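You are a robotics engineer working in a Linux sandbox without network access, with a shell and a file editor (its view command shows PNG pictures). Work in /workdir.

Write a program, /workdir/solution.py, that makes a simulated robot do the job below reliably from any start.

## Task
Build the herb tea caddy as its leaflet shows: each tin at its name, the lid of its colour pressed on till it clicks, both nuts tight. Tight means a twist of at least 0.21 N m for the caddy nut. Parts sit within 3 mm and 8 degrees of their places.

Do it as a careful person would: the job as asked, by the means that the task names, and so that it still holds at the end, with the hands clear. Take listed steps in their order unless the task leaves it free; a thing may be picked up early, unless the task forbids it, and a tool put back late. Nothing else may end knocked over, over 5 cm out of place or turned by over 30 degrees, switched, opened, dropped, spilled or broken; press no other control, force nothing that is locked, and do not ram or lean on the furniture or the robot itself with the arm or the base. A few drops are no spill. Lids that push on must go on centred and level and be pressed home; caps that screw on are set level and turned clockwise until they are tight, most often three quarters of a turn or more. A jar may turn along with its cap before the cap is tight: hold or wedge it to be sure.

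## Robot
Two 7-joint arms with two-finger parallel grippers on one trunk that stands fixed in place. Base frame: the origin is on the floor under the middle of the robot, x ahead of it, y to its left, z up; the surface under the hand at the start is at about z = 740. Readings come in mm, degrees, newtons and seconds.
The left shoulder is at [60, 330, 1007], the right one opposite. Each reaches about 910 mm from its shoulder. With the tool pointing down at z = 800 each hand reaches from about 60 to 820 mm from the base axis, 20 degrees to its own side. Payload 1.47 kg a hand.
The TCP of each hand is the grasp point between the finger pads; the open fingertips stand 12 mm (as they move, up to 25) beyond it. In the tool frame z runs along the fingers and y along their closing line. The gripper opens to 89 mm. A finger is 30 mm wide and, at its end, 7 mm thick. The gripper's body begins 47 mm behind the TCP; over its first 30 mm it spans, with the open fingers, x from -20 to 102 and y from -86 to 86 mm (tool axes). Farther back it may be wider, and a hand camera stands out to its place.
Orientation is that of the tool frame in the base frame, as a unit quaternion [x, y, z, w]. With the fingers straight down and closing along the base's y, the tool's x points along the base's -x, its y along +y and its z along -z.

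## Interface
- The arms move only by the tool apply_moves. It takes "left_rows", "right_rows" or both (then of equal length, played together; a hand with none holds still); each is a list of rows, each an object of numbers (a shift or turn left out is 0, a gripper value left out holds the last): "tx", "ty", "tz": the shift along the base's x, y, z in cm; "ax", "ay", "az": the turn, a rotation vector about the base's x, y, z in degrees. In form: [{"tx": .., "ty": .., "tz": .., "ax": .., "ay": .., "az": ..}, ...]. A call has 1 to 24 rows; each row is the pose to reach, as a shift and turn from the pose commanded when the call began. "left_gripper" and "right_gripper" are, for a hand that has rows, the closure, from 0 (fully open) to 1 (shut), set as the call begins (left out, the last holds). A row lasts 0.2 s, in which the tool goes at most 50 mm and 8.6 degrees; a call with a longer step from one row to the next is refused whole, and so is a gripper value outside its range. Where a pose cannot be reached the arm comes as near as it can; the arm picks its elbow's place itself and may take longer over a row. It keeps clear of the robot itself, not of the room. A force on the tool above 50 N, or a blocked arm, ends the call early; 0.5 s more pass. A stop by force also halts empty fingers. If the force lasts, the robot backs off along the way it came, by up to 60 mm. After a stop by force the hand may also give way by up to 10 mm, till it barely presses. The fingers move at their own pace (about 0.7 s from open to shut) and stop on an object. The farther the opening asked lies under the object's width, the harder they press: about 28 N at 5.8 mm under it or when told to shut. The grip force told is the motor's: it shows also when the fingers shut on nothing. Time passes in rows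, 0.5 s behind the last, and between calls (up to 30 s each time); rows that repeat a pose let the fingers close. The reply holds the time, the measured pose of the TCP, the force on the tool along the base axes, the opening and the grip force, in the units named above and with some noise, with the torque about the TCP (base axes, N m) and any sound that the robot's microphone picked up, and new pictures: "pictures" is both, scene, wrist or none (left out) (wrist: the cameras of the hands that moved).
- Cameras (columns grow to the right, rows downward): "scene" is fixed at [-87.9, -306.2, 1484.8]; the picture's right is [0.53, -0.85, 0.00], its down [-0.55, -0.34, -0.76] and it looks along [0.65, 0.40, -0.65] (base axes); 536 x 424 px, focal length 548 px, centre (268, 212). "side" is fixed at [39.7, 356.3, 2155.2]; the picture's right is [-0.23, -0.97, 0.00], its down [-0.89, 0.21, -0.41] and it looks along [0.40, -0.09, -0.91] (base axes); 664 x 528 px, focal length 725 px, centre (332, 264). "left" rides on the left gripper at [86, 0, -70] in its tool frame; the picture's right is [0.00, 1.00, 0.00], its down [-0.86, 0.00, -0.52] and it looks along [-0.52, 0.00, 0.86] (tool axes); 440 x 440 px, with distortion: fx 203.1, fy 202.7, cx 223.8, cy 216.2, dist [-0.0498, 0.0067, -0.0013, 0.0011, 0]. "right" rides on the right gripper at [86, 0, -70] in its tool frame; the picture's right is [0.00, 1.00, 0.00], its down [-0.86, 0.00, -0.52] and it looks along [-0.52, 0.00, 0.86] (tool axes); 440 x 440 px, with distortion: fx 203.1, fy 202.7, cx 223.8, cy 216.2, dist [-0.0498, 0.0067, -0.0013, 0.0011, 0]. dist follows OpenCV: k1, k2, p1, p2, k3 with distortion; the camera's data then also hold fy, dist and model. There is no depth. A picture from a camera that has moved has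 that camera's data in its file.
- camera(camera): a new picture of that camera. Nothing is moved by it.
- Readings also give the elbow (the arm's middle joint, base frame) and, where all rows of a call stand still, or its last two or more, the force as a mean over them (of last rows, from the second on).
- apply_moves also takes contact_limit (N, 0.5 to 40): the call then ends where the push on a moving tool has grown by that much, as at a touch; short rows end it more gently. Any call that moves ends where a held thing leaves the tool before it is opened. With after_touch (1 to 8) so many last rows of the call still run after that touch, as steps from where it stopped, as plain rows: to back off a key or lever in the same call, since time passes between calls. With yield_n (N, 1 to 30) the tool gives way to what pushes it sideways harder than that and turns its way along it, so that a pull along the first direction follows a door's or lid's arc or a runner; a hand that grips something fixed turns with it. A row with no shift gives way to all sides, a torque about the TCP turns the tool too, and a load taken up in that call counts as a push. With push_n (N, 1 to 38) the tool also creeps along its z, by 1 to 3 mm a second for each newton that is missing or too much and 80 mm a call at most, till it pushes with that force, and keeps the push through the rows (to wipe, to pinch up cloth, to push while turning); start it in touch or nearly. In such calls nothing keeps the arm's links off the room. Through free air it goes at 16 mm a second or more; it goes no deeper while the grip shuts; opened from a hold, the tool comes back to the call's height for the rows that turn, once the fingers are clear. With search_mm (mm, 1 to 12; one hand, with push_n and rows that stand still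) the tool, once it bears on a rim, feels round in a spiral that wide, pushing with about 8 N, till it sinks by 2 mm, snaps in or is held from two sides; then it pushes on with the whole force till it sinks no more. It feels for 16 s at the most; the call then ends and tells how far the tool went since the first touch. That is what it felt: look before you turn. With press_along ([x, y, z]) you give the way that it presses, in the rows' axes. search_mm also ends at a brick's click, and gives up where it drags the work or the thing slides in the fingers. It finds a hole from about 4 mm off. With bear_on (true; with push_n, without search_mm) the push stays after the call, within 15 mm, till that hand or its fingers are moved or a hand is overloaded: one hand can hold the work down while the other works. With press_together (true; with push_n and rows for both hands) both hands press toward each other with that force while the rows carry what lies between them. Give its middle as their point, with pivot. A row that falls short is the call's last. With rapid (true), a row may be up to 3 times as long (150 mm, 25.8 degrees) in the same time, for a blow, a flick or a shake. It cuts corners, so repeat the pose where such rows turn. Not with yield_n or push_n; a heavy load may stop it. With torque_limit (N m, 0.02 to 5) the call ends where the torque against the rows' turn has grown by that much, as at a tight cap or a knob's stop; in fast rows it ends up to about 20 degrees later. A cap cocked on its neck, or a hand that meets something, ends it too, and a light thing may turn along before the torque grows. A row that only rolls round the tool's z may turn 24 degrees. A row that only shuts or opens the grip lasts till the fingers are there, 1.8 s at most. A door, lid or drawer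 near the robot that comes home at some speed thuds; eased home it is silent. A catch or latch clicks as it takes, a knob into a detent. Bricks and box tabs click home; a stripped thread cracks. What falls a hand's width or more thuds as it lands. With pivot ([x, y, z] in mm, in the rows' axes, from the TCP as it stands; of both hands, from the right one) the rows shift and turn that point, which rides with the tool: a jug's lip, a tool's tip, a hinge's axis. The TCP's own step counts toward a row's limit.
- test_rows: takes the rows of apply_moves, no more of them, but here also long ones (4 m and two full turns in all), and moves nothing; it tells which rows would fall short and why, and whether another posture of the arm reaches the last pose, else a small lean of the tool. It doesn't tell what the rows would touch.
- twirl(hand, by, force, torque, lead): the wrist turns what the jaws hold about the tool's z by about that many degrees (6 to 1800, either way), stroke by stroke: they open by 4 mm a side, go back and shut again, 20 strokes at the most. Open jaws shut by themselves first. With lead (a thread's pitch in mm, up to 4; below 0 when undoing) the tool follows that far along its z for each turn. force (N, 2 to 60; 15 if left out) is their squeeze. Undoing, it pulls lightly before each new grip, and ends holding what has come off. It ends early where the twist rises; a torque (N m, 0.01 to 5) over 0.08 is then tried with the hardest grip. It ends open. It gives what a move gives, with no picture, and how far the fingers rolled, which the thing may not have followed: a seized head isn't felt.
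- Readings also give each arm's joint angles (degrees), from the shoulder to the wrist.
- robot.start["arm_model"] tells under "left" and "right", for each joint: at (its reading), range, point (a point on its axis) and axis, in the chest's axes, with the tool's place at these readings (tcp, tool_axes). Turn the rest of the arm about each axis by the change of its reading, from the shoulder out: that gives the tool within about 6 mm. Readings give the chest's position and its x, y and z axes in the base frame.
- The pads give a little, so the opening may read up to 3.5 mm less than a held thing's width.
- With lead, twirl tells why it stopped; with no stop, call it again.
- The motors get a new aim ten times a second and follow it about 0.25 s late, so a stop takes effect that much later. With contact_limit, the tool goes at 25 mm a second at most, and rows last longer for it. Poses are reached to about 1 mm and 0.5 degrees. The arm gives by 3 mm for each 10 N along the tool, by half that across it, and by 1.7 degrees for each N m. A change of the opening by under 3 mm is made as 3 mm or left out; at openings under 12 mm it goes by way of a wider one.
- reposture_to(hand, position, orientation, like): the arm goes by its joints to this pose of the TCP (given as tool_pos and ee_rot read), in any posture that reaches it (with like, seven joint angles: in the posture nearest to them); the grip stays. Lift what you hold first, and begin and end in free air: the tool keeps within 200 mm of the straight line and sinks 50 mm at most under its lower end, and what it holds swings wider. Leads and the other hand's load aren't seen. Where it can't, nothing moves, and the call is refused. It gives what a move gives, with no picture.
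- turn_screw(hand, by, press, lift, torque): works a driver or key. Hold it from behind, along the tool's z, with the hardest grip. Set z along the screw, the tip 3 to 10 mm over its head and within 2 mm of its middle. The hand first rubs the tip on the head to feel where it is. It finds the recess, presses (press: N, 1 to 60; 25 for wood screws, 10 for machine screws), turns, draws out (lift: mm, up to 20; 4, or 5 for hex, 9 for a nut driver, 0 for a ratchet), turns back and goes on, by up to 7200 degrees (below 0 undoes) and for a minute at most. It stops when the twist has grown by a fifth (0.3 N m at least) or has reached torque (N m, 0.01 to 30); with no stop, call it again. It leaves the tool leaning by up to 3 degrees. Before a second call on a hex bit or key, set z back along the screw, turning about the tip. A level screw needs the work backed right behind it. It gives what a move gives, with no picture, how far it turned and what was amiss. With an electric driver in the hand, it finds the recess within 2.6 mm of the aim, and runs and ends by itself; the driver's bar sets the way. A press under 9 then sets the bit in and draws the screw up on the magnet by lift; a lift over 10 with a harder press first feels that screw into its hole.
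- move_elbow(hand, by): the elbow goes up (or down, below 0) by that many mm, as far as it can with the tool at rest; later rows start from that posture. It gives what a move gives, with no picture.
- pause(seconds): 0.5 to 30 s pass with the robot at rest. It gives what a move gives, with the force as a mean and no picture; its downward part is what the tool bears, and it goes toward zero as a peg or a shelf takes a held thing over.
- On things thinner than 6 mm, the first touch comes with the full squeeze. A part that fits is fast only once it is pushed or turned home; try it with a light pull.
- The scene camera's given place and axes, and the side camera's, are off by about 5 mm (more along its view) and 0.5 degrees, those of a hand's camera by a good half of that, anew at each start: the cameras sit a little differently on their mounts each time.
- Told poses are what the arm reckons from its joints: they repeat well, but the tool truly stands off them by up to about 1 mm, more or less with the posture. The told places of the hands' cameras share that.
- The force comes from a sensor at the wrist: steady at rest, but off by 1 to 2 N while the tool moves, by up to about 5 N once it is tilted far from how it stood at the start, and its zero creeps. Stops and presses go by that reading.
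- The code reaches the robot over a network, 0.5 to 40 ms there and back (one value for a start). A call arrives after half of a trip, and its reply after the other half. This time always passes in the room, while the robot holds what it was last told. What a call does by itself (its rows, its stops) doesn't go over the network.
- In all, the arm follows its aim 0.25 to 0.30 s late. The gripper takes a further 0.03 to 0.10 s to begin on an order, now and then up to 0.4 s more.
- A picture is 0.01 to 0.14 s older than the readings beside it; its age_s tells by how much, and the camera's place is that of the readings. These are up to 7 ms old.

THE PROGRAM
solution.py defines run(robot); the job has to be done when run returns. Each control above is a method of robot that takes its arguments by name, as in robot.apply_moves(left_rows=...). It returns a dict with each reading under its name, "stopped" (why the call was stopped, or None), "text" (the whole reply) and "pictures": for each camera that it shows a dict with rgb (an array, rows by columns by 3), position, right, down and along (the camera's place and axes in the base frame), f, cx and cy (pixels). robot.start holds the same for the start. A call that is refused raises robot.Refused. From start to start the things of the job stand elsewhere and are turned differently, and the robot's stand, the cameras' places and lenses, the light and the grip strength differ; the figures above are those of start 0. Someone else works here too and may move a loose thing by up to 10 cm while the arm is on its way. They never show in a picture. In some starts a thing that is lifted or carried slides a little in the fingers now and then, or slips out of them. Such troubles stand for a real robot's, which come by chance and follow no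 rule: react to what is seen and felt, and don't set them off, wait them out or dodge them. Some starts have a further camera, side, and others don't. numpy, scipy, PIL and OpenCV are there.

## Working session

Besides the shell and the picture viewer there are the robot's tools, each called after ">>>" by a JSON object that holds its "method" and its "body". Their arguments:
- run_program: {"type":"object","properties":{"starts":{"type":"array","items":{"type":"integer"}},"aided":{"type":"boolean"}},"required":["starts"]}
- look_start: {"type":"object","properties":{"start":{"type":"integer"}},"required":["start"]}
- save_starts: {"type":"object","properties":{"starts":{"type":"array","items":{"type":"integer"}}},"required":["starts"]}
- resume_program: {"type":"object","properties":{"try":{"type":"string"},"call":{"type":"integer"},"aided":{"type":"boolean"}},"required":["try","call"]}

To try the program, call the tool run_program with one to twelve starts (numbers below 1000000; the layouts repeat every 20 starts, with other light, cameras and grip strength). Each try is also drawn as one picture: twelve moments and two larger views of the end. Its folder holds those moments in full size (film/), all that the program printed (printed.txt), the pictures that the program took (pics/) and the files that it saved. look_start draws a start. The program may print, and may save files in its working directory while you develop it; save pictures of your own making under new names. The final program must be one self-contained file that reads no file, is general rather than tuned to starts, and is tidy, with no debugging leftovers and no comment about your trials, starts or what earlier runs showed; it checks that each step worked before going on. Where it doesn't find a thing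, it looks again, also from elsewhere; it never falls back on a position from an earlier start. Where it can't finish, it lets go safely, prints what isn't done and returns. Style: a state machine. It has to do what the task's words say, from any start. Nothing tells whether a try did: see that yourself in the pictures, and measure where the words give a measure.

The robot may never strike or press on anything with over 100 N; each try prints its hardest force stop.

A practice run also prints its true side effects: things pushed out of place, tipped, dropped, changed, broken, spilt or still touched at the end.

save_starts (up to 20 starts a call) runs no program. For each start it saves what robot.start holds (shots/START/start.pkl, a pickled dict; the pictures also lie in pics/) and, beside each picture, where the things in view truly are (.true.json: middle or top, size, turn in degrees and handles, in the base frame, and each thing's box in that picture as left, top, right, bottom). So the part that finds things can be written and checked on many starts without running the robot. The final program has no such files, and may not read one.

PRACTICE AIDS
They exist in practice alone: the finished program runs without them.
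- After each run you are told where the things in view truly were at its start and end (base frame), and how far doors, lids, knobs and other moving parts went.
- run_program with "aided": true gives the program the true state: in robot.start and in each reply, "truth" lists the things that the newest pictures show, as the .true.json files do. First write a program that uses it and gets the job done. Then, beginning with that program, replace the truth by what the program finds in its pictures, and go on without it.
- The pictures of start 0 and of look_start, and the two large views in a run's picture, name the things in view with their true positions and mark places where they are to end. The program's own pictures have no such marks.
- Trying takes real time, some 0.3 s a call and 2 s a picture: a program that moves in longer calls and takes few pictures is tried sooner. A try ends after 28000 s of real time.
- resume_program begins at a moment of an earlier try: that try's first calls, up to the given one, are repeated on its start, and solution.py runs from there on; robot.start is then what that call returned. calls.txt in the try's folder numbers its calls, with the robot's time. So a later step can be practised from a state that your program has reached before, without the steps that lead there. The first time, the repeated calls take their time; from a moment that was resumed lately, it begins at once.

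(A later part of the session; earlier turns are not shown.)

View /tmp/a.png

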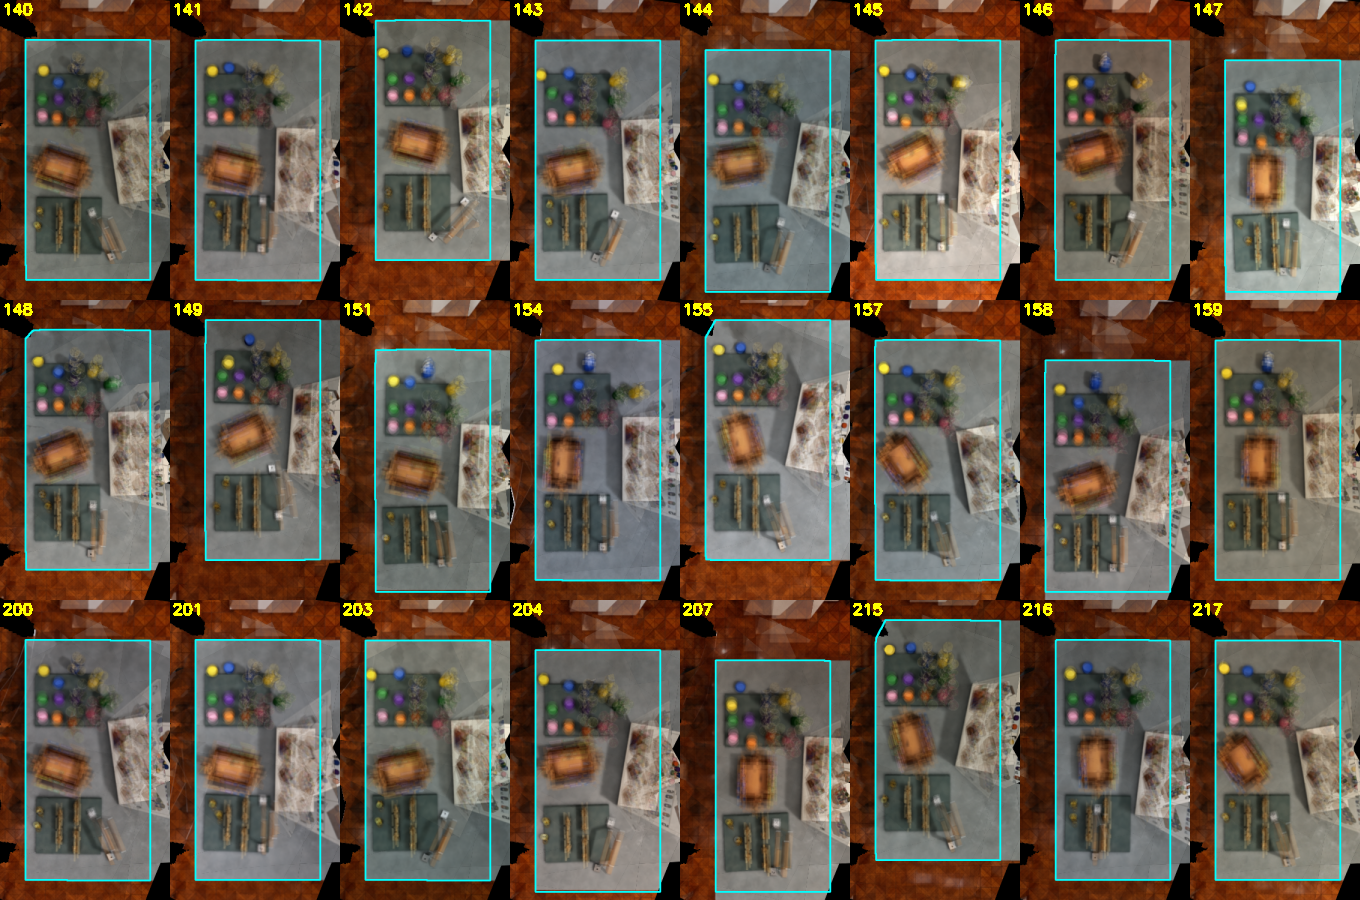

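```bash
cd /workdir && wc -l src/*.py dev/shim.py && cat build.py && ls runs 2>/dev/null | tail -3; ls
```

```text
   122 src/p1_base.py
   297 src/p2_shapes.py
   410 src/p3_vision.py
   205 src/p4_motion.py
   519 src/p5_plan.py
   631 src/p6_job.py
   211 dev/shim.py
  2395 total
import os,sys,glob,re
src=''.join(open(f).read() for f in sorted(glob.glob('/workdir/src/p[0-9]_*.py')))
if len(sys.argv)>1 and sys.argv[1]=='final':
    open('/workdir/solution.py','w').write(src)
else:
    states=re.findall(r'\n    def (\w+)\(self\):',src[src.index('-- states\n'):])
    stop=sys.argv[1] if len(sys.argv)>1 else None
    open('/workdir/solution.py','w').write(src+f'\nSTOP_AFTER={stop!r}\nSTATES={states!r}\nORACLE={int(os.environ.get("ORACLE",0))}\nOVER={float(os.environ.get("OVER",0))}\nEXTRA={int(os.environ.get("EXTRA",0))}\nDROP={os.environ.get("DROP","")!r}\nONLY={os.environ.get("ONLY","")!r}\n'+open('/workdir/dev/shim.py').read())
compile(open('/workdir/solution.py').read(),'s','exec'); print(len(src.split('\n')),'lines')
044_start215
044_start216
044_start217
build.py
cal0.pkl
dev
geo.py
lg
mont.py
pics
runs
sh.py
shots
solution.py
src
start0
truth.pkl
v
```

```bash
cd /workdir && cat src/p1_base.py src/p2_shapes.py
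```

```text
import collections
import contextlib
import functools
import itertools
import math
import operator
from dataclasses import dataclass

import cv2
import numpy as np
from scipy.spatial.transform import Rotation

UP = np.array([0.0, 0.0, 1.0])
LEVEL = np.array([1.0, 1.0, 0.0])
FULL_GAP = 88.8
TABLE = 740.0
first_item = operator.itemgetter(0)


def unit(v):
    v = np.asarray(v, float)
    return v / np.maximum(np.linalg.norm(v, axis=-1, keepdims=True), 1e-9)


def norm(v):
    return float(np.linalg.norm(v))


def rot(vector):
    """Rotation matrix of a rotation vector in degrees."""
    return cv2.Rodrigues(np.radians(np.asarray(vector, float)))[0]


def rotvec(matrix):
    return Rotation.from_matrix(matrix).as_rotvec(degrees=True)


def spin(degrees):
    return rot(UP * degrees)


def angle(a, b):
    return math.degrees(math.atan2(norm(cross(a, b)), np.dot(a, b)))


def wrap(degrees, period=360.0):
    return (degrees + period / 2) % period - period / 2


def heading(v):
    return math.degrees(math.atan2(v[1], v[0]))


def cross(a, b):
    return np.array([a[1] * b[2] - a[2] * b[1], a[2] * b[0] - a[0] * b[2], a[0] * b[1] - a[1] * b[0]])


def swing(a, b):
    """The shortest rotation that takes direction a to direction b."""
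    axis = cross(a, b)
    if norm(axis) < 1e-7:
        axis = cross(a, [1.0, 0.3, 0.1])
    return rot(axis / norm(axis) * angle(a, b))


class Pose:
    """A rigid frame: place p and axes R (as columns)."""

    def __init__(self, p=(0, 0, 0), R=None):
        self.p = np.array(p, float)
        self.R = np.eye(3) if R is None else np.array(R, float)

    def __matmul__(self, other):
        return Pose(self.p + self.R @ other.p, self.R @ other.R)

    def inverse(self):
        return Pose(-self.p @ self.R, self.R.T)

    def out(self, points):
        return np.asarray(points, float) @ self.R.T + self.p

    def into(self, points):
        return (np.asarray(points, float) - self.p) @ self.R

    def shifted(self, shift):
        return Pose(self.p + shift, self.R)

    def at_height(self, z):
        return Pose(self.p * LEVEL + UP * z, self.R)

    def turned(self, matrix, about=None):
        about = self.p if about is None else about
        return Pose(about + matrix @ (self.p - about), matrix @ self.R)

    def toward(self, other, share):
        return self.turned(rot(rotvec(other.R @ self.R.T) * share)).shifted((other.p - self.p) * share)

    def apart(self, other):
        """The distance to the other pose, with each degree of turn counted as a millimetre."""
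        return norm(self.p - other.p) + norm(rotvec(self.R @ other.R.T))

    @property
    def x(self):
        return self.R[:, 0]

    @property
    def y(self):
        return self.R[:, 1]

    @property
    def z(self):
        return self.R[:, 2]


def downward(yaw):
    """Tool axes with the fingers down and the camera looking toward the heading yaw."""
    return spin(yaw) @ np.diag([-1.0, 1.0, -1.0])


def tip_length(gap):
    """How far the fingertips stand beyond the TCP at this opening."""
    return math.sqrt(55.0 ** 2 - (35.5 - (FULL_GAP - gap) / 2) ** 2) - 30.0


# ---------------------------------------------------------------- shapes

class Solid:
    """A block given by its half sizes or, with round=True, a drum about its z."""

    def __init__(self, centre, half, round=False, turn=(0, 0, 0)):
        self.pose = Pose(centre, rot(turn))
        self.half = np.array(half, float)
        self.round = round

    def distance(self, points):
        q = np.abs(self.pose.into(points))
        if self.round:
            q = np.stack([np.hypot(q[..., 0], q[..., 1]), q[..., 2]], -1) - self.half[1:]
        else:
            q = q - self.half
        return np.linalg.norm(np.maximum(q, 0), axis=-1) + np.minimum(q.max(-1), 0)

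    def skin(self, spacing):
        """Points spread over the surface."""
        steps = [np.linspace(-h, h, max(2, math.ceil(2 * h / spacing) + 1)) for h in self.half]
        grid = np.stack(np.meshgrid(*steps), -1).reshape(-1, 3)
        grid = grid[(np.abs(grid) > self.half - 1e-6).any(1)]
        if self.round:
            grid[:, :2] = unit(grid[:, :2]) * np.abs(grid[:, :2]).max(1, keepdims=True)
        return self.pose.out(grid)


def block(x, y, z):
    """A block from its three spans; a single number stands for a span about zero."""
    spans = np.array([(-s, s) if np.isscalar(s) else s for s in (x, y, z)], float)
    return Solid(spans.mean(1), np.abs(spans[:, 1] - spans[:, 0]) / 2)


def drum(radius, low, high, x=0.0):
    return Solid((x, 0, (low + high) / 2), (radius, radius, (high - low) / 2), round=True)


def line(a, b, spacing=5.0):
    """Edge marks along a line: rows of point, direction and whether it is a bright streak."""
    a, b = np.array(a, float), np.array(b, float)
    count = max(2, round(norm(b - a) / spacing))
    shares = (np.arange(count)[:, None] + 1) / (count + 1)
    return np.hstack([a + (b - a) * shares, np.tile(unit(b - a), (count, 1)), 0 * shares])


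def ring(radius, z, count=32, x=0.0, streak=False):
    a = np.arange(count) * 2 * math.pi / count
    cos, sin = np.cos(a), np.sin(a)
    return np.stack([x + radius * cos, radius * sin, z + 0 * a, -sin, cos, 0 * a, streak + 0 * a], 1)


def rectangle(x, y, z, spacing=5.0):
    corners = [(x[0], y[0], z), (x[1], y[0], z), (x[1], y[1], z), (x[0], y[1], z)]
    return np.vstack([line(corners[i - 1], corners[i], spacing) for i in range(4)])


SIGNS = (-1, 1)
UPRIGHT, SLANTED, ON_END, ON_SIDE = (0, 0, 0), (0, 45, 0), (0, 90, 0), (90, 0, 0)


class Shape:
    """A kind of thing, with its origin in the middle of its top and its z up.

    solids give its bulk, marks its visible edges and paint its colours. rests lists the ways it
    may lie, each as a turn, the period of its looks about the vertical and how far it may lean.
    A part has a width between the fingers, and a divider has slots, given by points within them.
    """

    def __init__(self, solids, marks=(), paint=(), rests=(), width=None, slots=()):
        self.solids, self.paint, self.rests, self.width, self.slots = solids, paint, rests, width, slots
        self.marks = np.vstack([np.zeros((0, 7)), *marks])
        corners = np.vstack([s.skin(1000) for s in solids])
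        self.radius = float(np.linalg.norm(corners, axis=1).max())
        self.skin = np.vstack([s.skin(max(6, min(self.radius / 12, s.half.max() * 0.7))) for s in solids])
        self.height = -float(corners[:, 2].min())
        self.round = solids[0].round
        self.spots = [(colour, s.skin(max(5, s.half.max() / 5))) for colour, s in paint]

    def edges(self, eye):
        """The marks, and the outlines that its drums show to this eye."""
        found = [self.marks]
        for s in self.solids if self.round else ():
            radius, far = s.half[0], max(norm(eye[:2]), s.half[0] + 0.1)
            for sign in SIGNS:
                way = spin(heading(eye) + sign * math.degrees(math.acos(radius / far)))[:, 0]
                foot = s.pose.p + way * radius
                found.append(line(foot - UP * s.half[2], foot + UP * s.half[2], 4.0))
        return np.vstack(found)


CELLS = {"pink": (60, 30), "green": (0, 30), "yellow": (-60, 30),
         "orange": (60, -30), "purple": (0, -30), "blue": (-60, -30)}
BOX_HEIGHT, BOX_DEPTH = 49.7, 37.0
STUD_X, STUD_TOP = 122.3, 20.0
FOOT_TOP = 7.0


def box_shape():
    solids = [block(102, 74, (-49, -BOX_DEPTH))]
    marks, paint = [], [("wood", block(102, 74, (-20, 0)))]
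    for s in SIGNS:
        lug = block((s * 102, s * 136), 17.5, (-16, 0))
        solids += [block(102, (s * 56, s * 74), (-49, 0)), block((s * 86, s * 102), 74, (-49, 0)),
                   lug, drum(3, 0, STUD_TOP, s * STUD_X)]
        paint.append(("wood", lug))
        marks += [line((-102, s * 74, 0), (102, s * 74, 0), 7),
                  line((s * 136, -17.5, 0), (s * 136, 17.5, 0))]
        for t in SIGNS:
            marks += [line((s * 102, t * 20, 0), (s * 102, t * 74, 0)),
                      line((s * 86, t * 5, 0), (s * 86, t * 56, 0)),
                      line((s * 103, t * 17.5, 0), (s * 136, t * 17.5, 0))]
    for colour, (x, y) in CELLS.items():
        near, far = math.copysign(61, y), math.copysign(73, y)
        paint.append((colour, block((x - 24, x + 24), (near + y / 20, far - y / 20), (0, 1.2))))
        marks.append(line((x - 26, math.copysign(56, y), 0), (x + 26, math.copysign(56, y), 0)))
        if colour != "orange":
            marks.append(line((x - 26, near, 1.2), (x + 26, near, 1.2), 7))
            marks += [line((x + s * 26, near, 1.2), (x + s * 26, far, 1.2), 4) for s in SIGNS]
    return Shape(solids, marks, paint, [(UPRIGHT, 360, 0)])


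def divider_shape(half, top_slots):
    body = block(half, 4, (-36.5, 0))
    cuts = [-half] + [x + s * 4.3 for x in top_slots for s in SIGNS] + [half]
    marks = [rectangle(span, (-4, 4), 0, 4) for span in zip(cuts[::2], cuts[1::2])]
    for s in SIGNS:
        marks.append(line((-half, s * 4, -36.5), (half, s * 4, -36.5), 8))
        marks += [line((t * half, s * 4, -36.5), (t * half, s * 4, 0)) for t in SIGNS]
        marks += [line((x, s * 4, -18), (x, s * 4, 0)) for x in cuts[1:-1]]
        if not top_slots:
            marks += [line((t * 4.3, s * 4, -36.5), (t * 4.3, s * 4, -18)) for t in SIGNS]
    paint = [("pale", block(half, 4, (-2, 0))), ("pale", body)]
    slots = [(x, 0, z - (0 if top_slots else 18.5)) for x in top_slots or (0,) for z in (-6, -9, -12)]
    return Shape([body], marks, paint, [(UPRIGHT, 180, 0), (ON_SIDE, 360, 25)], 8.0, slots)


def tin_shape(colour):
    body, neck = drum(23, -60, -8), drum(21.4, -8, 0)
    marks = [ring(20.5, -0.3, 40, streak=True), ring(23, -60), ring(23, -8.5, 24)]
    paint = [(colour, body), ("tinted", drum(18, -1, 0))]
    shape = Shape([body, neck], marks, paint, [(UPRIGHT, 0, 15), (ON_END, 360, 0)], 45.8)
    lower = drum(23, -60, -36).skin(6)
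    shape.spots = [(colour, lower[lower[:, 2] < -37]), shape.spots[1], ("plain", ring(21.5, -4)[:, :3])]
    return shape


def lid_shape(colour):
    body = drum(24.4, -14, 0)
    marks = [ring(24.0, -0.3, 48), ring(24.4, -14)]
    return Shape([body], marks, [(colour, body)], [(UPRIGHT, 0, 15), (ON_END, 180, 0)], 49.0)


def nut_shape():
    body = drum(13.8, -8.9, 0)
    marks = [ring(13.9, 0, 40), ring(13.8, -8.9), ring(3.3, 0, 12)]
    return Shape([body, drum(8, -14, -8.9)], marks, [("brass", body)], [(UPRIGHT, 0, 0), (ON_END, 180, 0)], 27.3)


def handle_shape():
    grip, foot = block(66, 9, (-14, 0)), -76.0
    solids, marks = [grip], []
    for s in SIGNS:
        solids += [block((s * 100, s * 136), 16, (-82, foot)),
                   Solid((s * 85.2, 0, -39.6), (2, 8.6, 39), turn=(0, -s * 21.3, 0))]
        marks += [rectangle((s * 100, s * 136), (-16, 16), foot, 4),
                  ring(3.3, foot, 10, s * STUD_X)]
        marks += [line((s * x, -8.6, -2.5), (s * x, 8.6, -2.5), 4) for x in (66.3, 71.3)]
        marks += [line((-64, s * 9, z), (64, s * 9, z), 7) for z in (-1.5, -12.5)]
        marks += [line((s * 101, t * 8.6, foot), (s * 72.5, t * 8.6, -3), 7) for t in SIGNS]
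    return Shape(solids, marks, [("wood", grip)], [(UPRIGHT, 180, 0), ((95, 0, 0), 360, 8)], 18.0)


def leaflet_shape():
    """A card that leans back, toward its x. Its origin is the middle of its lower edge."""
    card = Pose(R=rot((0, 30, 0)))

    def patch(y, z, half):
        return Solid(card.out((0, y, z)), half, turn=(0, 30, 0))

    corners = card.out([(0, -212, 0), (0, 212, 0), (0, 212, 302), (0, -212, 302)])
    pictures = [(152, 35, 28), (25, 40, 38), (-127, 40, 44)]
    pictures += [(y, 118, 32) for y in (152, 51, -51, -152)]
    solids = [Solid(card.out((2, 0, 151)), (2, 212, 151), turn=(0, 30, 0)),
              block((20, 150), 208, (-5, 20))]
    marks = [line(corners[i - 1], corners[i], 10) for i in range(4)]
    paint = [("tinted", patch(y, z, (6, half, 12))) for y, z, half in pictures]
    return Shape(solids, marks, paint, [((0, 0, -40), 80, 0)])


def mat_shape(x, y):
    body = block(x, y, (-9, 0))
    return Shape([body], [rectangle((-x, x), (-y, y), 0, 8)], [("mat", body)], [(UPRIGHT, 180, 0)])


def stands_shape(half):
    """The small blocks between which a divider stands at first."""
    solids = [block((x - 8, x + 8), 13, (-36.5, -23)) for x in (-0.64 * half, 0.64 * half)]
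    return Shape(solids)


@functools.cache
def hand_shape(gap, whole):
    """The hand in the tool's frame. It is whole with the wrist and the camera."""
    tip, side = tip_length(gap), gap / 2
    solids = []
    for s in SIGNS:
        solids += [block(15, (s * side, s * (side + 7)), (tip - 8, tip)),
                   block(15, (s * side, s * (side + 14)), (tip - 43, tip - 8)),
                   block(17, (s * side, s * (side + 24)), (tip - 52, tip - 43)),
                   block(17, (s * side, s * (side + 33)), (tip - 65, tip - 52)),
                   block(20, (s * 10, s * (side + 42)), (-85, min(-40, tip - 62)))]
    solids.append(block((-30, 22), 54, (-170, -47)))
    return Shape(solids + [drum(52, -300, -170), block((22, 102), 22, (-112, -57))] * whole)


def hand(tool, gap, whole=True):
    return Thing("hand", hand_shape(round(gap), whole), tool)


class Thing:
    """A shape at a pose, with the views that have shown it there."""

    def __init__(self, name, shape, pose=None):
        self.name, self.shape, self.pose = name, shape, pose
        self.views = []
        self.skinned = (None, None, None)

    def at(self, pose):
        return Thing(self.name, self.shape, pose)

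    def distance(self, points):
        local = self.pose.into(points)
        return np.min([s.distance(local) for s in self.shape.solids], axis=0)

    def surface(self):
        """Points on its surface, and the lowest and highest corner of the box round them."""
        if self.skinned[0] is not self.pose:
            skin = self.pose.out(self.shape.skin)
            self.skinned = (self.pose, skin, np.array([skin.min(0), skin.max(0)]))
        return self.skinned[1:]

    def clearance(self, other, most):
        """The room between the two things, counted up to most."""
        for a, b in ((self, other), (other, self)):
            (skin, bounds), (low, high) = a.surface(), b.surface()[1]
            if (bounds[0] > high + most).any() or (bounds[1] < low - most).any():
                break
            near = skin[((skin > low - max(most, 0)) & (skin < high + max(most, 0))).all(1)]
            if len(near):
                most = min(most, b.distance(near).min())
        return most

    @property
    def bottom(self):
        return self.surface()[1][0, 2]

    @property
    def middle(self):
        return self.pose.p - self.pose.z * self.shape.height / 2

    @property
    def flipped(self):
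        """Its pose with top and bottom exchanged."""
        return self.pose.turned(rot(self.pose.x * 180), self.middle)

    @property
    def tilt(self):
        return angle(self.pose.z, UP)


@functools.lru_cache(256)
def stacked(placed):
    """The centres, axes, half sizes and roundness of all solids of these (shape, pose), as arrays."""
    solids = [(pose @ solid.pose, solid) for shape, pose in placed for solid in shape.solids]
    return [np.array(column) for column in zip(*((pose.p, pose.R, s.half, s.round) for pose, s in solids))]


def hidden_by(things, eye, points, margin):
    """Which points are hidden from the eye by the things, if these are grown by margin."""
    hidden = np.zeros(len(points), bool)
    if not things:
        return hidden
    centres, axes, halves, drums = stacked(tuple((thing.shape, thing.pose) for thing in things))
    rays, starts, halves = points - eye, eye - centres, np.maximum(halves + margin, 0.01)
    k, n = np.nonzero((starts @ unit(rays).T) ** 2 > (starts ** 2 - halves ** 2).sum(1, keepdims=True))
    start, half = np.einsum("kj,kji->ik", starts, axes)[:, k], halves.T[:, k]
    ray = np.einsum("kj,kji->ik", rays[n], axes[k], order="C") + 1e-9
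    one, two = (-half - start) / ray, (half - start) / ray
    enter, leave = np.minimum(one, two).max(0), np.maximum(one, two).min(0)
    a, b, c = ((u[0] * v[0] + u[1] * v[1]) for u, v in ((ray, ray), (ray, start), (start, start)))
    root = np.where(drums[k], np.sqrt(np.maximum(b * b - a * (c - half[0] ** 2), 0)), math.inf)
    enter, leave = np.maximum(enter, (-b - root) / a), np.minimum(leave, (-b + root) / a)
    hidden[n[(enter < leave) & (enter < 1) & (leave > 0)]] = True
    return hidden
```

```bash
cd /workdir && cat src/p3_vision.py
```

```text
# ---------------------------------------------------------------- pictures

# Middle hue, half range of hues, least and greatest saturation.
COLOURS = {"pink": (340, 24, 0.13, 0.85), "green": (110, 38, 0.25, 1.1),
           "yellow": (50, 14, 0.44, 1.1), "orange": (22, 14, 0.50, 1.1),
           "purple": (274, 26, 0.22, 1.1), "blue": (223, 19, 0.30, 1.1),
           "wood": (25, 14, 0.33, 1.1), "pale": (40, 12, 0.20, 0.80),
           "brass": (48, 16, 0.25, 1.1), "tinted": (0, 360, 0.27, 1.1),
           "mat": (160, 55, 0.07, 0.36), "plain": (0, 360, -1.0, 0.30),
           "ground": (0, 360, -1.0, 0.42)}


def ramp(value, width):
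    return np.clip(0.5 + value / width, 0, 1)


def sample(image, pixels, method=cv2.INTER_LINEAR):
    grid = np.asarray(pixels, np.float32)
    return cv2.remap(image, grid if grid.ndim == 3 else grid[:, None], None, method)


class Camera:
    """A hand camera: its lens, its place on the tool and its colour balance."""

    def __init__(self, picture, tool):
        axes = Rotation.from_matrix(np.array([picture["right"], picture["down"], picture["along"]], float).T)
        self.mount = tool.inverse() @ Pose(picture["position"], axes.as_matrix())
        self.focal = np.array([picture["f"], picture.get("fy", picture["f"])])
        self.centre = np.array([picture["cx"], picture["cy"]])
        self.dist = np.array(picture.get("dist", [0] * 5), float)
        self.rows, self.columns = picture["rgb"].shape[:2]
        grid = np.stack(np.meshgrid(np.arange(0, self.columns, 4), np.arange(0, self.rows, 4)), -1)
        flat = cv2.undistortPoints((grid.reshape(-1, 1, 2) + 1.5 - self.centre) / self.focal,
                                   np.eye(3), self.dist)[:, 0]
        self.rays = np.column_stack([flat, np.ones(len(flat))])
        self.balance = np.ones(3, np.float32)

    def take_balance(self, pictures):
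        """Make the brighter of the greyish surfaces in these pictures neutral."""
        pixels = np.vstack([cv2.blur(p, (5, 5))[:self.rows * 3 // 4:3, ::3].reshape(-1, 3) for p in pictures])
        top, low = pixels.max(1).astype(float), pixels.min(1)
        grey = (top - low < 0.25 * top) & (top > 50) & (top < 240)
        if grey.sum() > 200:
            pixels = pixels[grey & (top >= np.median(top[grey]))].astype(np.float32)
            self.balance = 1 / np.median(pixels / pixels.mean(1, keepdims=True), axis=0)

    def project(self, local):
        depth = local[..., 2]
        x, y = (local[..., i] / np.maximum(depth, 1.0) for i in (0, 1))
        k1, k2, p1, p2, k3 = self.dist
        r = np.minimum(x * x + y * y, 9.0)
        bent = np.stack([x * k + 2 * p1 * x * y + p2 * (r + 2 * x * x),
                         y * k + p1 * (r + 2 * y * y) + 2 * p2 * x * y], -1)
        return np.where(depth[..., None] > 15, np.clip(bent * self.focal + self.centre, -99, 999), -99)


class View:
    """A picture of a hand camera, with the tool's pose and opening."""

    def __init__(self, camera, rgb, tool, gap):
        self.camera, self.rgb, self.tool, self.fingers = camera, rgb, tool, hand(tool, gap, whole=False)
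        self.image = cv2.GaussianBlur(self.rgb.astype(np.float32), (0, 0), 0.7)
        self.maps = {}

    @property
    def pose(self):
        return self.tool @ self.camera.mount

    def project(self, points):
        return self.camera.project(self.pose.into(points))

    def colour(self, name):
        """How much each pixel has this colour, from 0 to 1."""
        if "hsv" not in self.maps:
            smooth = cv2.GaussianBlur(self.image, (0, 0), 0.7) * self.camera.balance
            self.maps["hsv"] = cv2.split(cv2.cvtColor(smooth + 3, cv2.COLOR_RGB2HSV))
        if name not in self.maps:
            hue, saturation, value = self.maps["hsv"]
            middle, half, least, most = COLOURS[name]
            self.maps[name] = (ramp(half - np.abs(wrap(hue - middle)), 8) * ramp(value - 24, 12)
                               * ramp(saturation - least, 0.08) * ramp(most - saturation, 0.08))
        return self.maps[name]

    def shows(self, points, thing, others):
        """Which of these points of the thing can be seen."""
        u = self.project(points)
        seen = (u > 5).all(1) & (u < np.subtract(self.rgb.shape[1::-1], 6)).all(1)
        if seen.any():
            eye, inside = self.pose.p, points[seen]
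            screens = (([thing], 0, -0.6), ([self.fingers], 1.5, 0.8), (others, 1.5, 0.0), (others, 9, 2.0))
            seen[seen] = ~np.any([hidden_by(things, eye, inside + unit(eye - inside) * ahead, margin)
                                  for things, ahead, margin in screens], axis=0)
        return seen

    def open_pixels(self, things):
        """1 where the picture shows neither the hand nor any of the things."""
        camera, far = self.camera, self.pose.out(self.camera.rays * 2000)
        for thing in (self.fingers, *things):
            if thing.pose not in self.maps:
                self.maps[thing.pose] = hidden_by([thing], self.pose.p, far, 1.0)
        clear = ~np.any([self.maps[thing.pose] for thing in (self.fingers, *things)], axis=0)
        clear = clear.reshape(-1, math.ceil(camera.columns / 4)).astype(np.float32)
        return cv2.resize(clear, (camera.columns, camera.rows))

    def edges(self, marks, reach):
        """Look across each mark for the edge, up to reach pixels off.

        Gives the pixels found, the directions across the marks and where an edge was there.
        """
        u = self.project(marks[:, :3])
        along = unit(self.project(marks[:, :3] + marks[:, 3:6] * 0.5) - u)
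        across = along[:, ::-1] * [-1, 1]
        steps = np.arange(-reach - 2.5, reach + 2.51, 0.25)
        grid = u[:, None] + steps[:, None] * across[:, None]
        profile = sum(sample(self.image, grid + k * along[:, None], cv2.INTER_CUBIC)
                      for k in (-1.2, 0, 1.2)) / 3
        white = profile.min(2)
        strength = np.where(marks[:, 6:] > 0, white[:, 8:-8] - (white[:, :-16] + white[:, 16:]) / 2,
                            np.linalg.norm(profile[:, 10:-6] - profile[:, 6:-10], axis=2))
        left, middle, right = strength[:, :-2], strength[:, 1:-1], strength[:, 2:]
        offsets = steps[9:-9]
        merit = np.where((middle >= left) & (middle > right), middle, 0)
        best = np.argmax(merit * np.exp(-0.8 * (offsets / reach) ** 2), axis=1)
        a, b, c = (v[np.arange(len(best)), best] for v in (left, middle, right))
        offset = offsets[best] + np.clip(0.125 * (a - c) / (a - 2 * b + c - 1e-6), -0.2, 0.2)
        return u + offset[:, None] * across, across, merit[np.arange(len(best)), best] > 6


# ---------------------------------------------------------------- fitting shapes to pictures

# How far a pose may be off: three shifts in mm, then three turns in degrees.
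LOOSE = (20, 20, 10, 10, 10, 10)
STANDING = (20, 20, 5, 0.1, 0.1, 10)
RESTING = (20, 20, 3, 0.5, 0.5, 10)
SEATED = (10, 10, 0.3, 0.3, 0.3, 3)
SLIDING = (20, 20, 0.02, 0.01, 0.01, 10)
HELD_OUT = (3, 3, 3, 4, 4, 4)
HELD_ASKEW = (2, 1, 3, 12, 4, 2)
HELD_FAST = (0.5, 0.2, 0.5, 0.1, 0.3, 0.1)
HELD_LOOSELY = (0.7, 0.2, 4, 0.1, 2, 0.1)
HELD_LEVEL = (0.05, 0.05, 4, 0.05, 0.05, 0.05)
COARSE, FINE = (6, 4, 3, 2, 1.5), (3, 2, 1.5, 1.5)
# The merits from which a thing counts as found, no other views are taken and no other pose is tried.
FOUND, LIKELY, SURE = 0.18, 0.3, 0.42


def visible_marks(thing, view, others):
    marks = thing.shape.edges(thing.pose.into(view.pose.p))
    marks = np.hstack([thing.pose.out(marks[:, :3]), marks[:, 3:6] @ thing.pose.R.T, marks[:, 6:]])
    return marks[view.shows(marks[:, :3], thing, others)]


def fit(things, views, others, slack, reaches=FINE, axes=np.eye(3), camera=None):
    """Move the things, within the slack along these axes, till their edges match the views.

    With camera, that camera's place on its tool is adjusted along with them.
    """
    count = 6 * len(things)
    spread = np.array(list(slack) * len(things) + ([3, 3, 3, 0.5, 0.5, 0.5] if camera else []), float)
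    moved = np.zeros(len(spread))
    for reach in reaches:
        slopes, misses = [], []
        for k, thing in enumerate(things):
            rest = list(others) + things[:k] + things[k + 1:]
            for view in views:
                marks = visible_marks(thing, view, rest)
                if len(marks) < 4:
                    continue
                found, across, good = view.edges(marks, reach)
                points, found, across = marks[good, :3], found[good], across[good]
                now = view.project(points)
                pull = np.stack([((view.project(points + d * 0.1) - now) * across).sum(1) * 10
                                 for d in np.eye(3)], 1)
                slope = np.zeros((len(points), len(spread)))
                turn = np.radians(np.cross(points - thing.pose.p, pull))
                slope[:, 6 * k:6 * k + 6] = np.hstack([pull @ axes, turn @ axes])
                if view.camera is camera:
                    eye = view.pose
                    turn = np.radians(np.cross(points - eye.p, pull))
                    slope[:, count:] = -np.hstack([pull @ eye.R, turn @ eye.R])
                slopes.append(slope)
                misses.append(((found - now) * across).sum(1))
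        if not slopes:
            return
        slope, miss, step = np.vstack(slopes), np.concatenate(misses), 0 * moved
        for scale in (reach, reach / 2, reach / 4, reach / 4):
            weighted = slope.T / (1 + ((miss - slope @ step) / scale) ** 2) / max(1, reach / 2) ** 2
            step = np.linalg.solve(weighted @ slope + np.diag(spread ** -2),
                                   weighted @ miss - moved / spread ** 2)
        moved += step
        for thing, part in zip(things, step.reshape(-1, 6)):
            turn = rot(axes @ part[3:])
            if thing.shape.round:
                turn = swing(thing.pose.z, turn @ thing.pose.z)
            thing.pose = thing.pose.turned(turn).shifted(axes @ part[:3])
        if camera:
            camera.mount = camera.mount @ Pose(step[-6:-3], rot(step[-3:]))


def evidence(thing, views, others):
    """The share of its edges and of its colours that show where the thing is thought to be.

    The edges along each of its axes are counted apart, so that the many long ones cannot make up for the ends.
    """
    hits, counts, spots = np.zeros(3), np.zeros(3), {}
    for view in views:
        marks = visible_marks(thing, view, others)
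        if len(marks) < 4:
            continue
        found, _, good = view.edges(marks, 2.5)
        good &= np.linalg.norm(found - view.project(marks[:, :3]), axis=1) < 1.0
        ways = np.abs(marks[:, 3:6] @ thing.pose.R).argmax(1)
        hits += np.bincount(ways[good], minlength=3)
        counts += np.bincount(ways, minlength=3)
        for colour, points in thing.shape.spots:
            points = thing.pose.out(points)
            points = points[view.shows(points, thing, others)]
            if len(points):
                spots.setdefault(colour, []).append(sample(view.colour(colour), view.project(points)))
    chief = thing.shape.spots[0][0]
    shares = [np.vstack(values).mean() if colour == chief else 0.3 + 0.7 * np.vstack(values).mean()
              for colour, values in spots.items()]
    if not shares:
        return 0.0, 0.0
    weights = np.sqrt(counts)
    edges = np.prod(((hits + 0.5) / (counts + 2)) ** (weights / weights.sum()))
    return edges, math.prod(shares) ** (1 / len(shares))


def merit(thing, views, others):
    edges, colours = evidence(thing, views, others)
    return edges * colours


def calibrate(camera, things, views, slack):
    """Find the camera's true place on its tool by the things in these views, from several first guesses."""
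    mount, poses, results = camera.mount, [thing.pose for thing in things], []
    own = [view for view in views if view.camera is camera]
    for shift in [0 * UP] + [spin(a)[:, 0] * (9 if a % 60 else 4.5) for a in range(0, 360, 30)]:
        camera.mount, trials = mount.shifted(shift), list(map(Thing.at, things, poses))
        for reaches in ((8, 6, 4, 3), (3, 2, 1.5)):
            fit(trials, views, [], slack, reaches, camera=camera)
        results.append((sum(evidence(trial, own, [])[0] for trial in trials), camera.mount, trials))
    _, camera.mount, trials = max(results, key=first_item)
    fit(trials, views, [], slack, camera=camera)
    for thing, trial in zip(things, trials):
        thing.pose = trial.pose


def shows_underside(part, view, others):
    """Whether the upper face of a lid or a nut has the dark ring of its underside, and is not smooth."""
    body = part.shape.solids[0]
    face = part.pose.shifted(-part.pose.z * 2 * body.half[2] * (part.tilt > 90))
    rings = np.array([face.out(ring(body.half[0] - inward, 0, 24)[:, :3]) for inward in range(8, 0, -1)])
    seen = view.shows(rings[-1], part, others)
    if seen.sum() < 16:
        return part.tilt > 90
    light = sample(view.image, view.project(rings))[:, seen].sum(2) + 1
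    return np.percentile((np.minimum.accumulate(light) / light).min(0), 20) < 0.73


def slots_filled(divider, views):
    """How much of the divider's colour the views show where its slots should be."""
    points = divider.pose.out(divider.shape.slots)
    return np.mean([sample(view.colour("pale"), view.project(points)) for view in views])


def poses_near(thing, flips):
    """Other poses from which a fit may come out better."""
    pose, foot = thing.pose, thing.pose.out(-UP * thing.shape.height)
    ways = [spin(heading(pose.y) + a)[:, 0] for a in range(0, 360, 90)]
    poses = [pose.shifted(way * 7) for way in ways]
    if thing.shape.round and thing.tilt < 45:
        poses += [pose.turned(swing(pose.z, UP), about) for about in (foot, pose.p)]
        poses += [pose.turned(rot(way * 10), foot) for way in ways]
    if not thing.shape.round and thing.tilt > 45:
        poses += [pose.turned(rot(pose.x * s * 10), about) for s in SIGNS for about in (foot, pose.p)]
    return poses + [thing.flipped] * flips


class Search:
    """Views laid over each other on level planes, to find a thing by its outline and colours.

    A thing that may have fallen can lean, and lie the other way up or at the table's very edge.
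    The pixels that show other things are left out, unless it is looked for on top of them.
    """

    def __init__(self, thing, views, others, area, fallen, on_top=False):
        self.thing, self.shape, self.views, self.others = thing, thing.shape, views, others
        self.cell = max(3.0, self.shape.radius / 40)
        self.open = [view.open_pixels([] if on_top else others) for view in views]
        self.ground = np.stack(np.meshgrid(*(np.arange(a, b, self.cell) for a, b in zip(*area))), -1)
        self.planes, self.fallen = {}, fallen
        self.table = np.ones(self.ground.shape[:2], np.uint8) if on_top else self.table_top()

    def table_top(self):
        """1 within the outline of the largest stretches of bare table or mat."""
        bare = cv2.morphologyEx(np.uint8(self.plane("ground", TABLE) > 0.5), cv2.MORPH_OPEN, np.ones((5, 5)))
        outlines = cv2.findContours(bare, cv2.RETR_EXTERNAL, cv2.CHAIN_APPROX_SIMPLE)[0]
        large = [line for line in outlines if cv2.contourArea(line) > 0.3 * max(map(cv2.contourArea, outlines))]
        top = np.zeros_like(bare)
        if large:
            cv2.fillConvexPoly(top, cv2.convexHull(np.vstack(large)), 1)
        return (cv2.dilate if self.fallen else cv2.erode)(top, np.ones([1 + 2 * round(18 / self.cell)] * 2))

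    def plane(self, colour, z):
        """How much of the colour the views show at this height, as a mean over those that see it."""
        if (colour, z) not in self.planes:
            points = np.dstack([self.ground, np.full(self.ground.shape[:2], z)]).astype(np.float32)
            total = looks = 0
            for view, clear in zip(self.views, self.open):
                u = view.project(points)
                total = total + sample(view.colour(colour) * clear, u)
                looks = looks + sample(0.7 * clear + 0.3 * view.open_pixels([]), u)
            self.planes[colour, z] = total / (looks + 0.3)
        return self.planes[colour, z]

    def match(self, lie):
        """For each place on the ground, how well the shape fits there when it lies so."""
        cells = math.ceil((self.shape.radius + 12) / self.cell)
        steps = np.arange(-cells, cells + 1) * self.cell
        patch = np.stack(np.meshgrid(steps, steps, [0.0]), -1)[:, :, 0]
        cues, scores = {}, []
        for colour, solid in self.shape.paint:
            cues.setdefault((colour, round(lie.out(solid.pose.p)[2])), []).append(solid)
        for (colour, z), solids in cues.items():
            gap = np.min([s.distance(lie.into(patch + UP * z)) for s in solids], axis=0)
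            inside, halo = gap < 0.3, (gap > self.cell) & (gap < self.cell + 8)
            if inside.sum() > 20:
                side = np.round(np.arctan2(*np.gradient(gap)) * 2 / math.pi).astype(int) % 4
                halo = halo / (1 + np.bincount(side[halo], minlength=4)[side])
                kernel = (inside / inside.sum() - halo / halo.sum()).astype(np.float32)
                scores.append(cv2.filter2D(self.plane(colour, z), -1, kernel, borderType=cv2.BORDER_CONSTANT))
        return scores[0] * np.mean([0.3 + 0.7 * score.clip(0) for score in scores[1:]] or [1.0], axis=0)

    def guesses(self, rest, floor):
        """The likeliest poses of the shape in one of its ways to lie."""
        turn, period, _ = rest
        lift = floor - (self.shape.skin @ rot(turn).T)[:, 2].min()
        step = min(20.0, 200 * self.cell / self.shape.radius)
        lie = Pose(UP * lift + rot(turn)[:, 2] * LEVEL * self.shape.height / 2, rot(turn))
        lies = [Pose(R=spin(yaw)) @ lie for yaw in np.linspace(0, period, max(1, round(period / step)), endpoint=False)]
        scores = np.array([self.match(lie) for lie in lies]) * self.table
        least = max(0.04, 0.45 * scores.max())
        for _ in range(3):
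            k, row, column = np.unravel_index(np.argmax(scores), scores.shape)
            if scores[k, row, column] < least:
                return
            place = self.ground[row, column]
            yield lies[k].shifted([*place, 0])
            scores[:, np.linalg.norm(self.ground - place, axis=2) < 0.6 * self.shape.radius] = 0

    def possible(self, thing):
        """Whether it would lie on the table there, neither in the air nor within a part."""
        if not sample(self.table, [(thing.middle[:2] - self.ground[0, 0]) / self.cell], cv2.INTER_NEAREST):
            return False
        borne = thing.bottom < TABLE + 28 or any(thing.clearance(other, 9.0) < 8 for other in self.others)
        if self.shape.width and not (borne and thing.bottom > TABLE - 12):
            return False
        walls = [other for other in self.others if other.name == "box" or other.shape.slots]
        if self.fallen and self.shape.round and any(thing.clearance(wall, 0.0) < -4.6 for wall in walls):
            return False
        share, most = (0.5, 0.2) if self.shape.round else (0.75, 0.02)
        core = thing.middle + share * (thing.surface()[0] - thing.middle)
        return all((other.distance(core) < 0).mean() < most for other in self.others
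                   if other.shape.width or other.name == "box")

    def tried(self, starts, slack):
        """The merit and the pose of the best fit from these starts."""
        first = self.thing.at(starts[0])
        views = [view for view in self.views if len(visible_marks(first, view, self.others)) > 12]
        best = (0.0, None)
        for start in starts:
            trial = self.thing.at(start)
            fit([trial], views, self.others, slack, COARSE)
            score = merit(trial, views, self.others)
            if score > best[0] and self.possible(trial):
                best = (score, trial.pose)
        return best

    def best(self, floor, enough):
        """The merit and the pose of the best fit on a floor of about that height."""
        best = (0.0, None)
        for rest in self.shape.rests + [(SLANTED, 360, 0)] * (self.fallen and self.shape.round):
            turn, _, lean = rest
            lean = max(lean, 15 * self.fallen)
            slack = LOOSE if lean else RESTING if self.shape.width else STANDING
            found = (0.0, None)
            for pose in self.guesses(rest, floor):
                middle, axes = self.thing.at(pose).middle, (pose.x, pose.y)[:1 + (self.shape.round or self.fallen)]
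                starts = [pose] + [pose.turned(rot(axis * s * lean)) for axis in axes for s in SIGNS if lean]
                if self.shape.width and not self.shape.round:
                    starts += [pose.shifted(pose.x * s * 9) for s in SIGNS]
                if turn in (ON_END, SLANTED):
                    starts = [pose.turned(spin(a), middle) for a in range(0, 360, 45)]
                    starts += [start.shifted(start.z * self.shape.height / 4) for start in starts]
                elif turn != UPRIGHT and self.shape.width:
                    starts += [start.turned(spin(180), middle) for start in starts]
                found = max(found, self.tried(starts, slack), key=first_item)
            while found[1]:
                best = max(best, found, key=first_item)
                flips = bool(self.shape.width) and (turn != UPRIGHT or self.fallen and self.shape.round)
                again = self.tried(poses_near(self.thing.at(found[1]), flips), slack)
                found = again if again[0] > found[0] + 0.02 else (0.0, None)
            if best[0] > enough and self.thing.at(best[1]).tilt < 30:
                break
        return best
```

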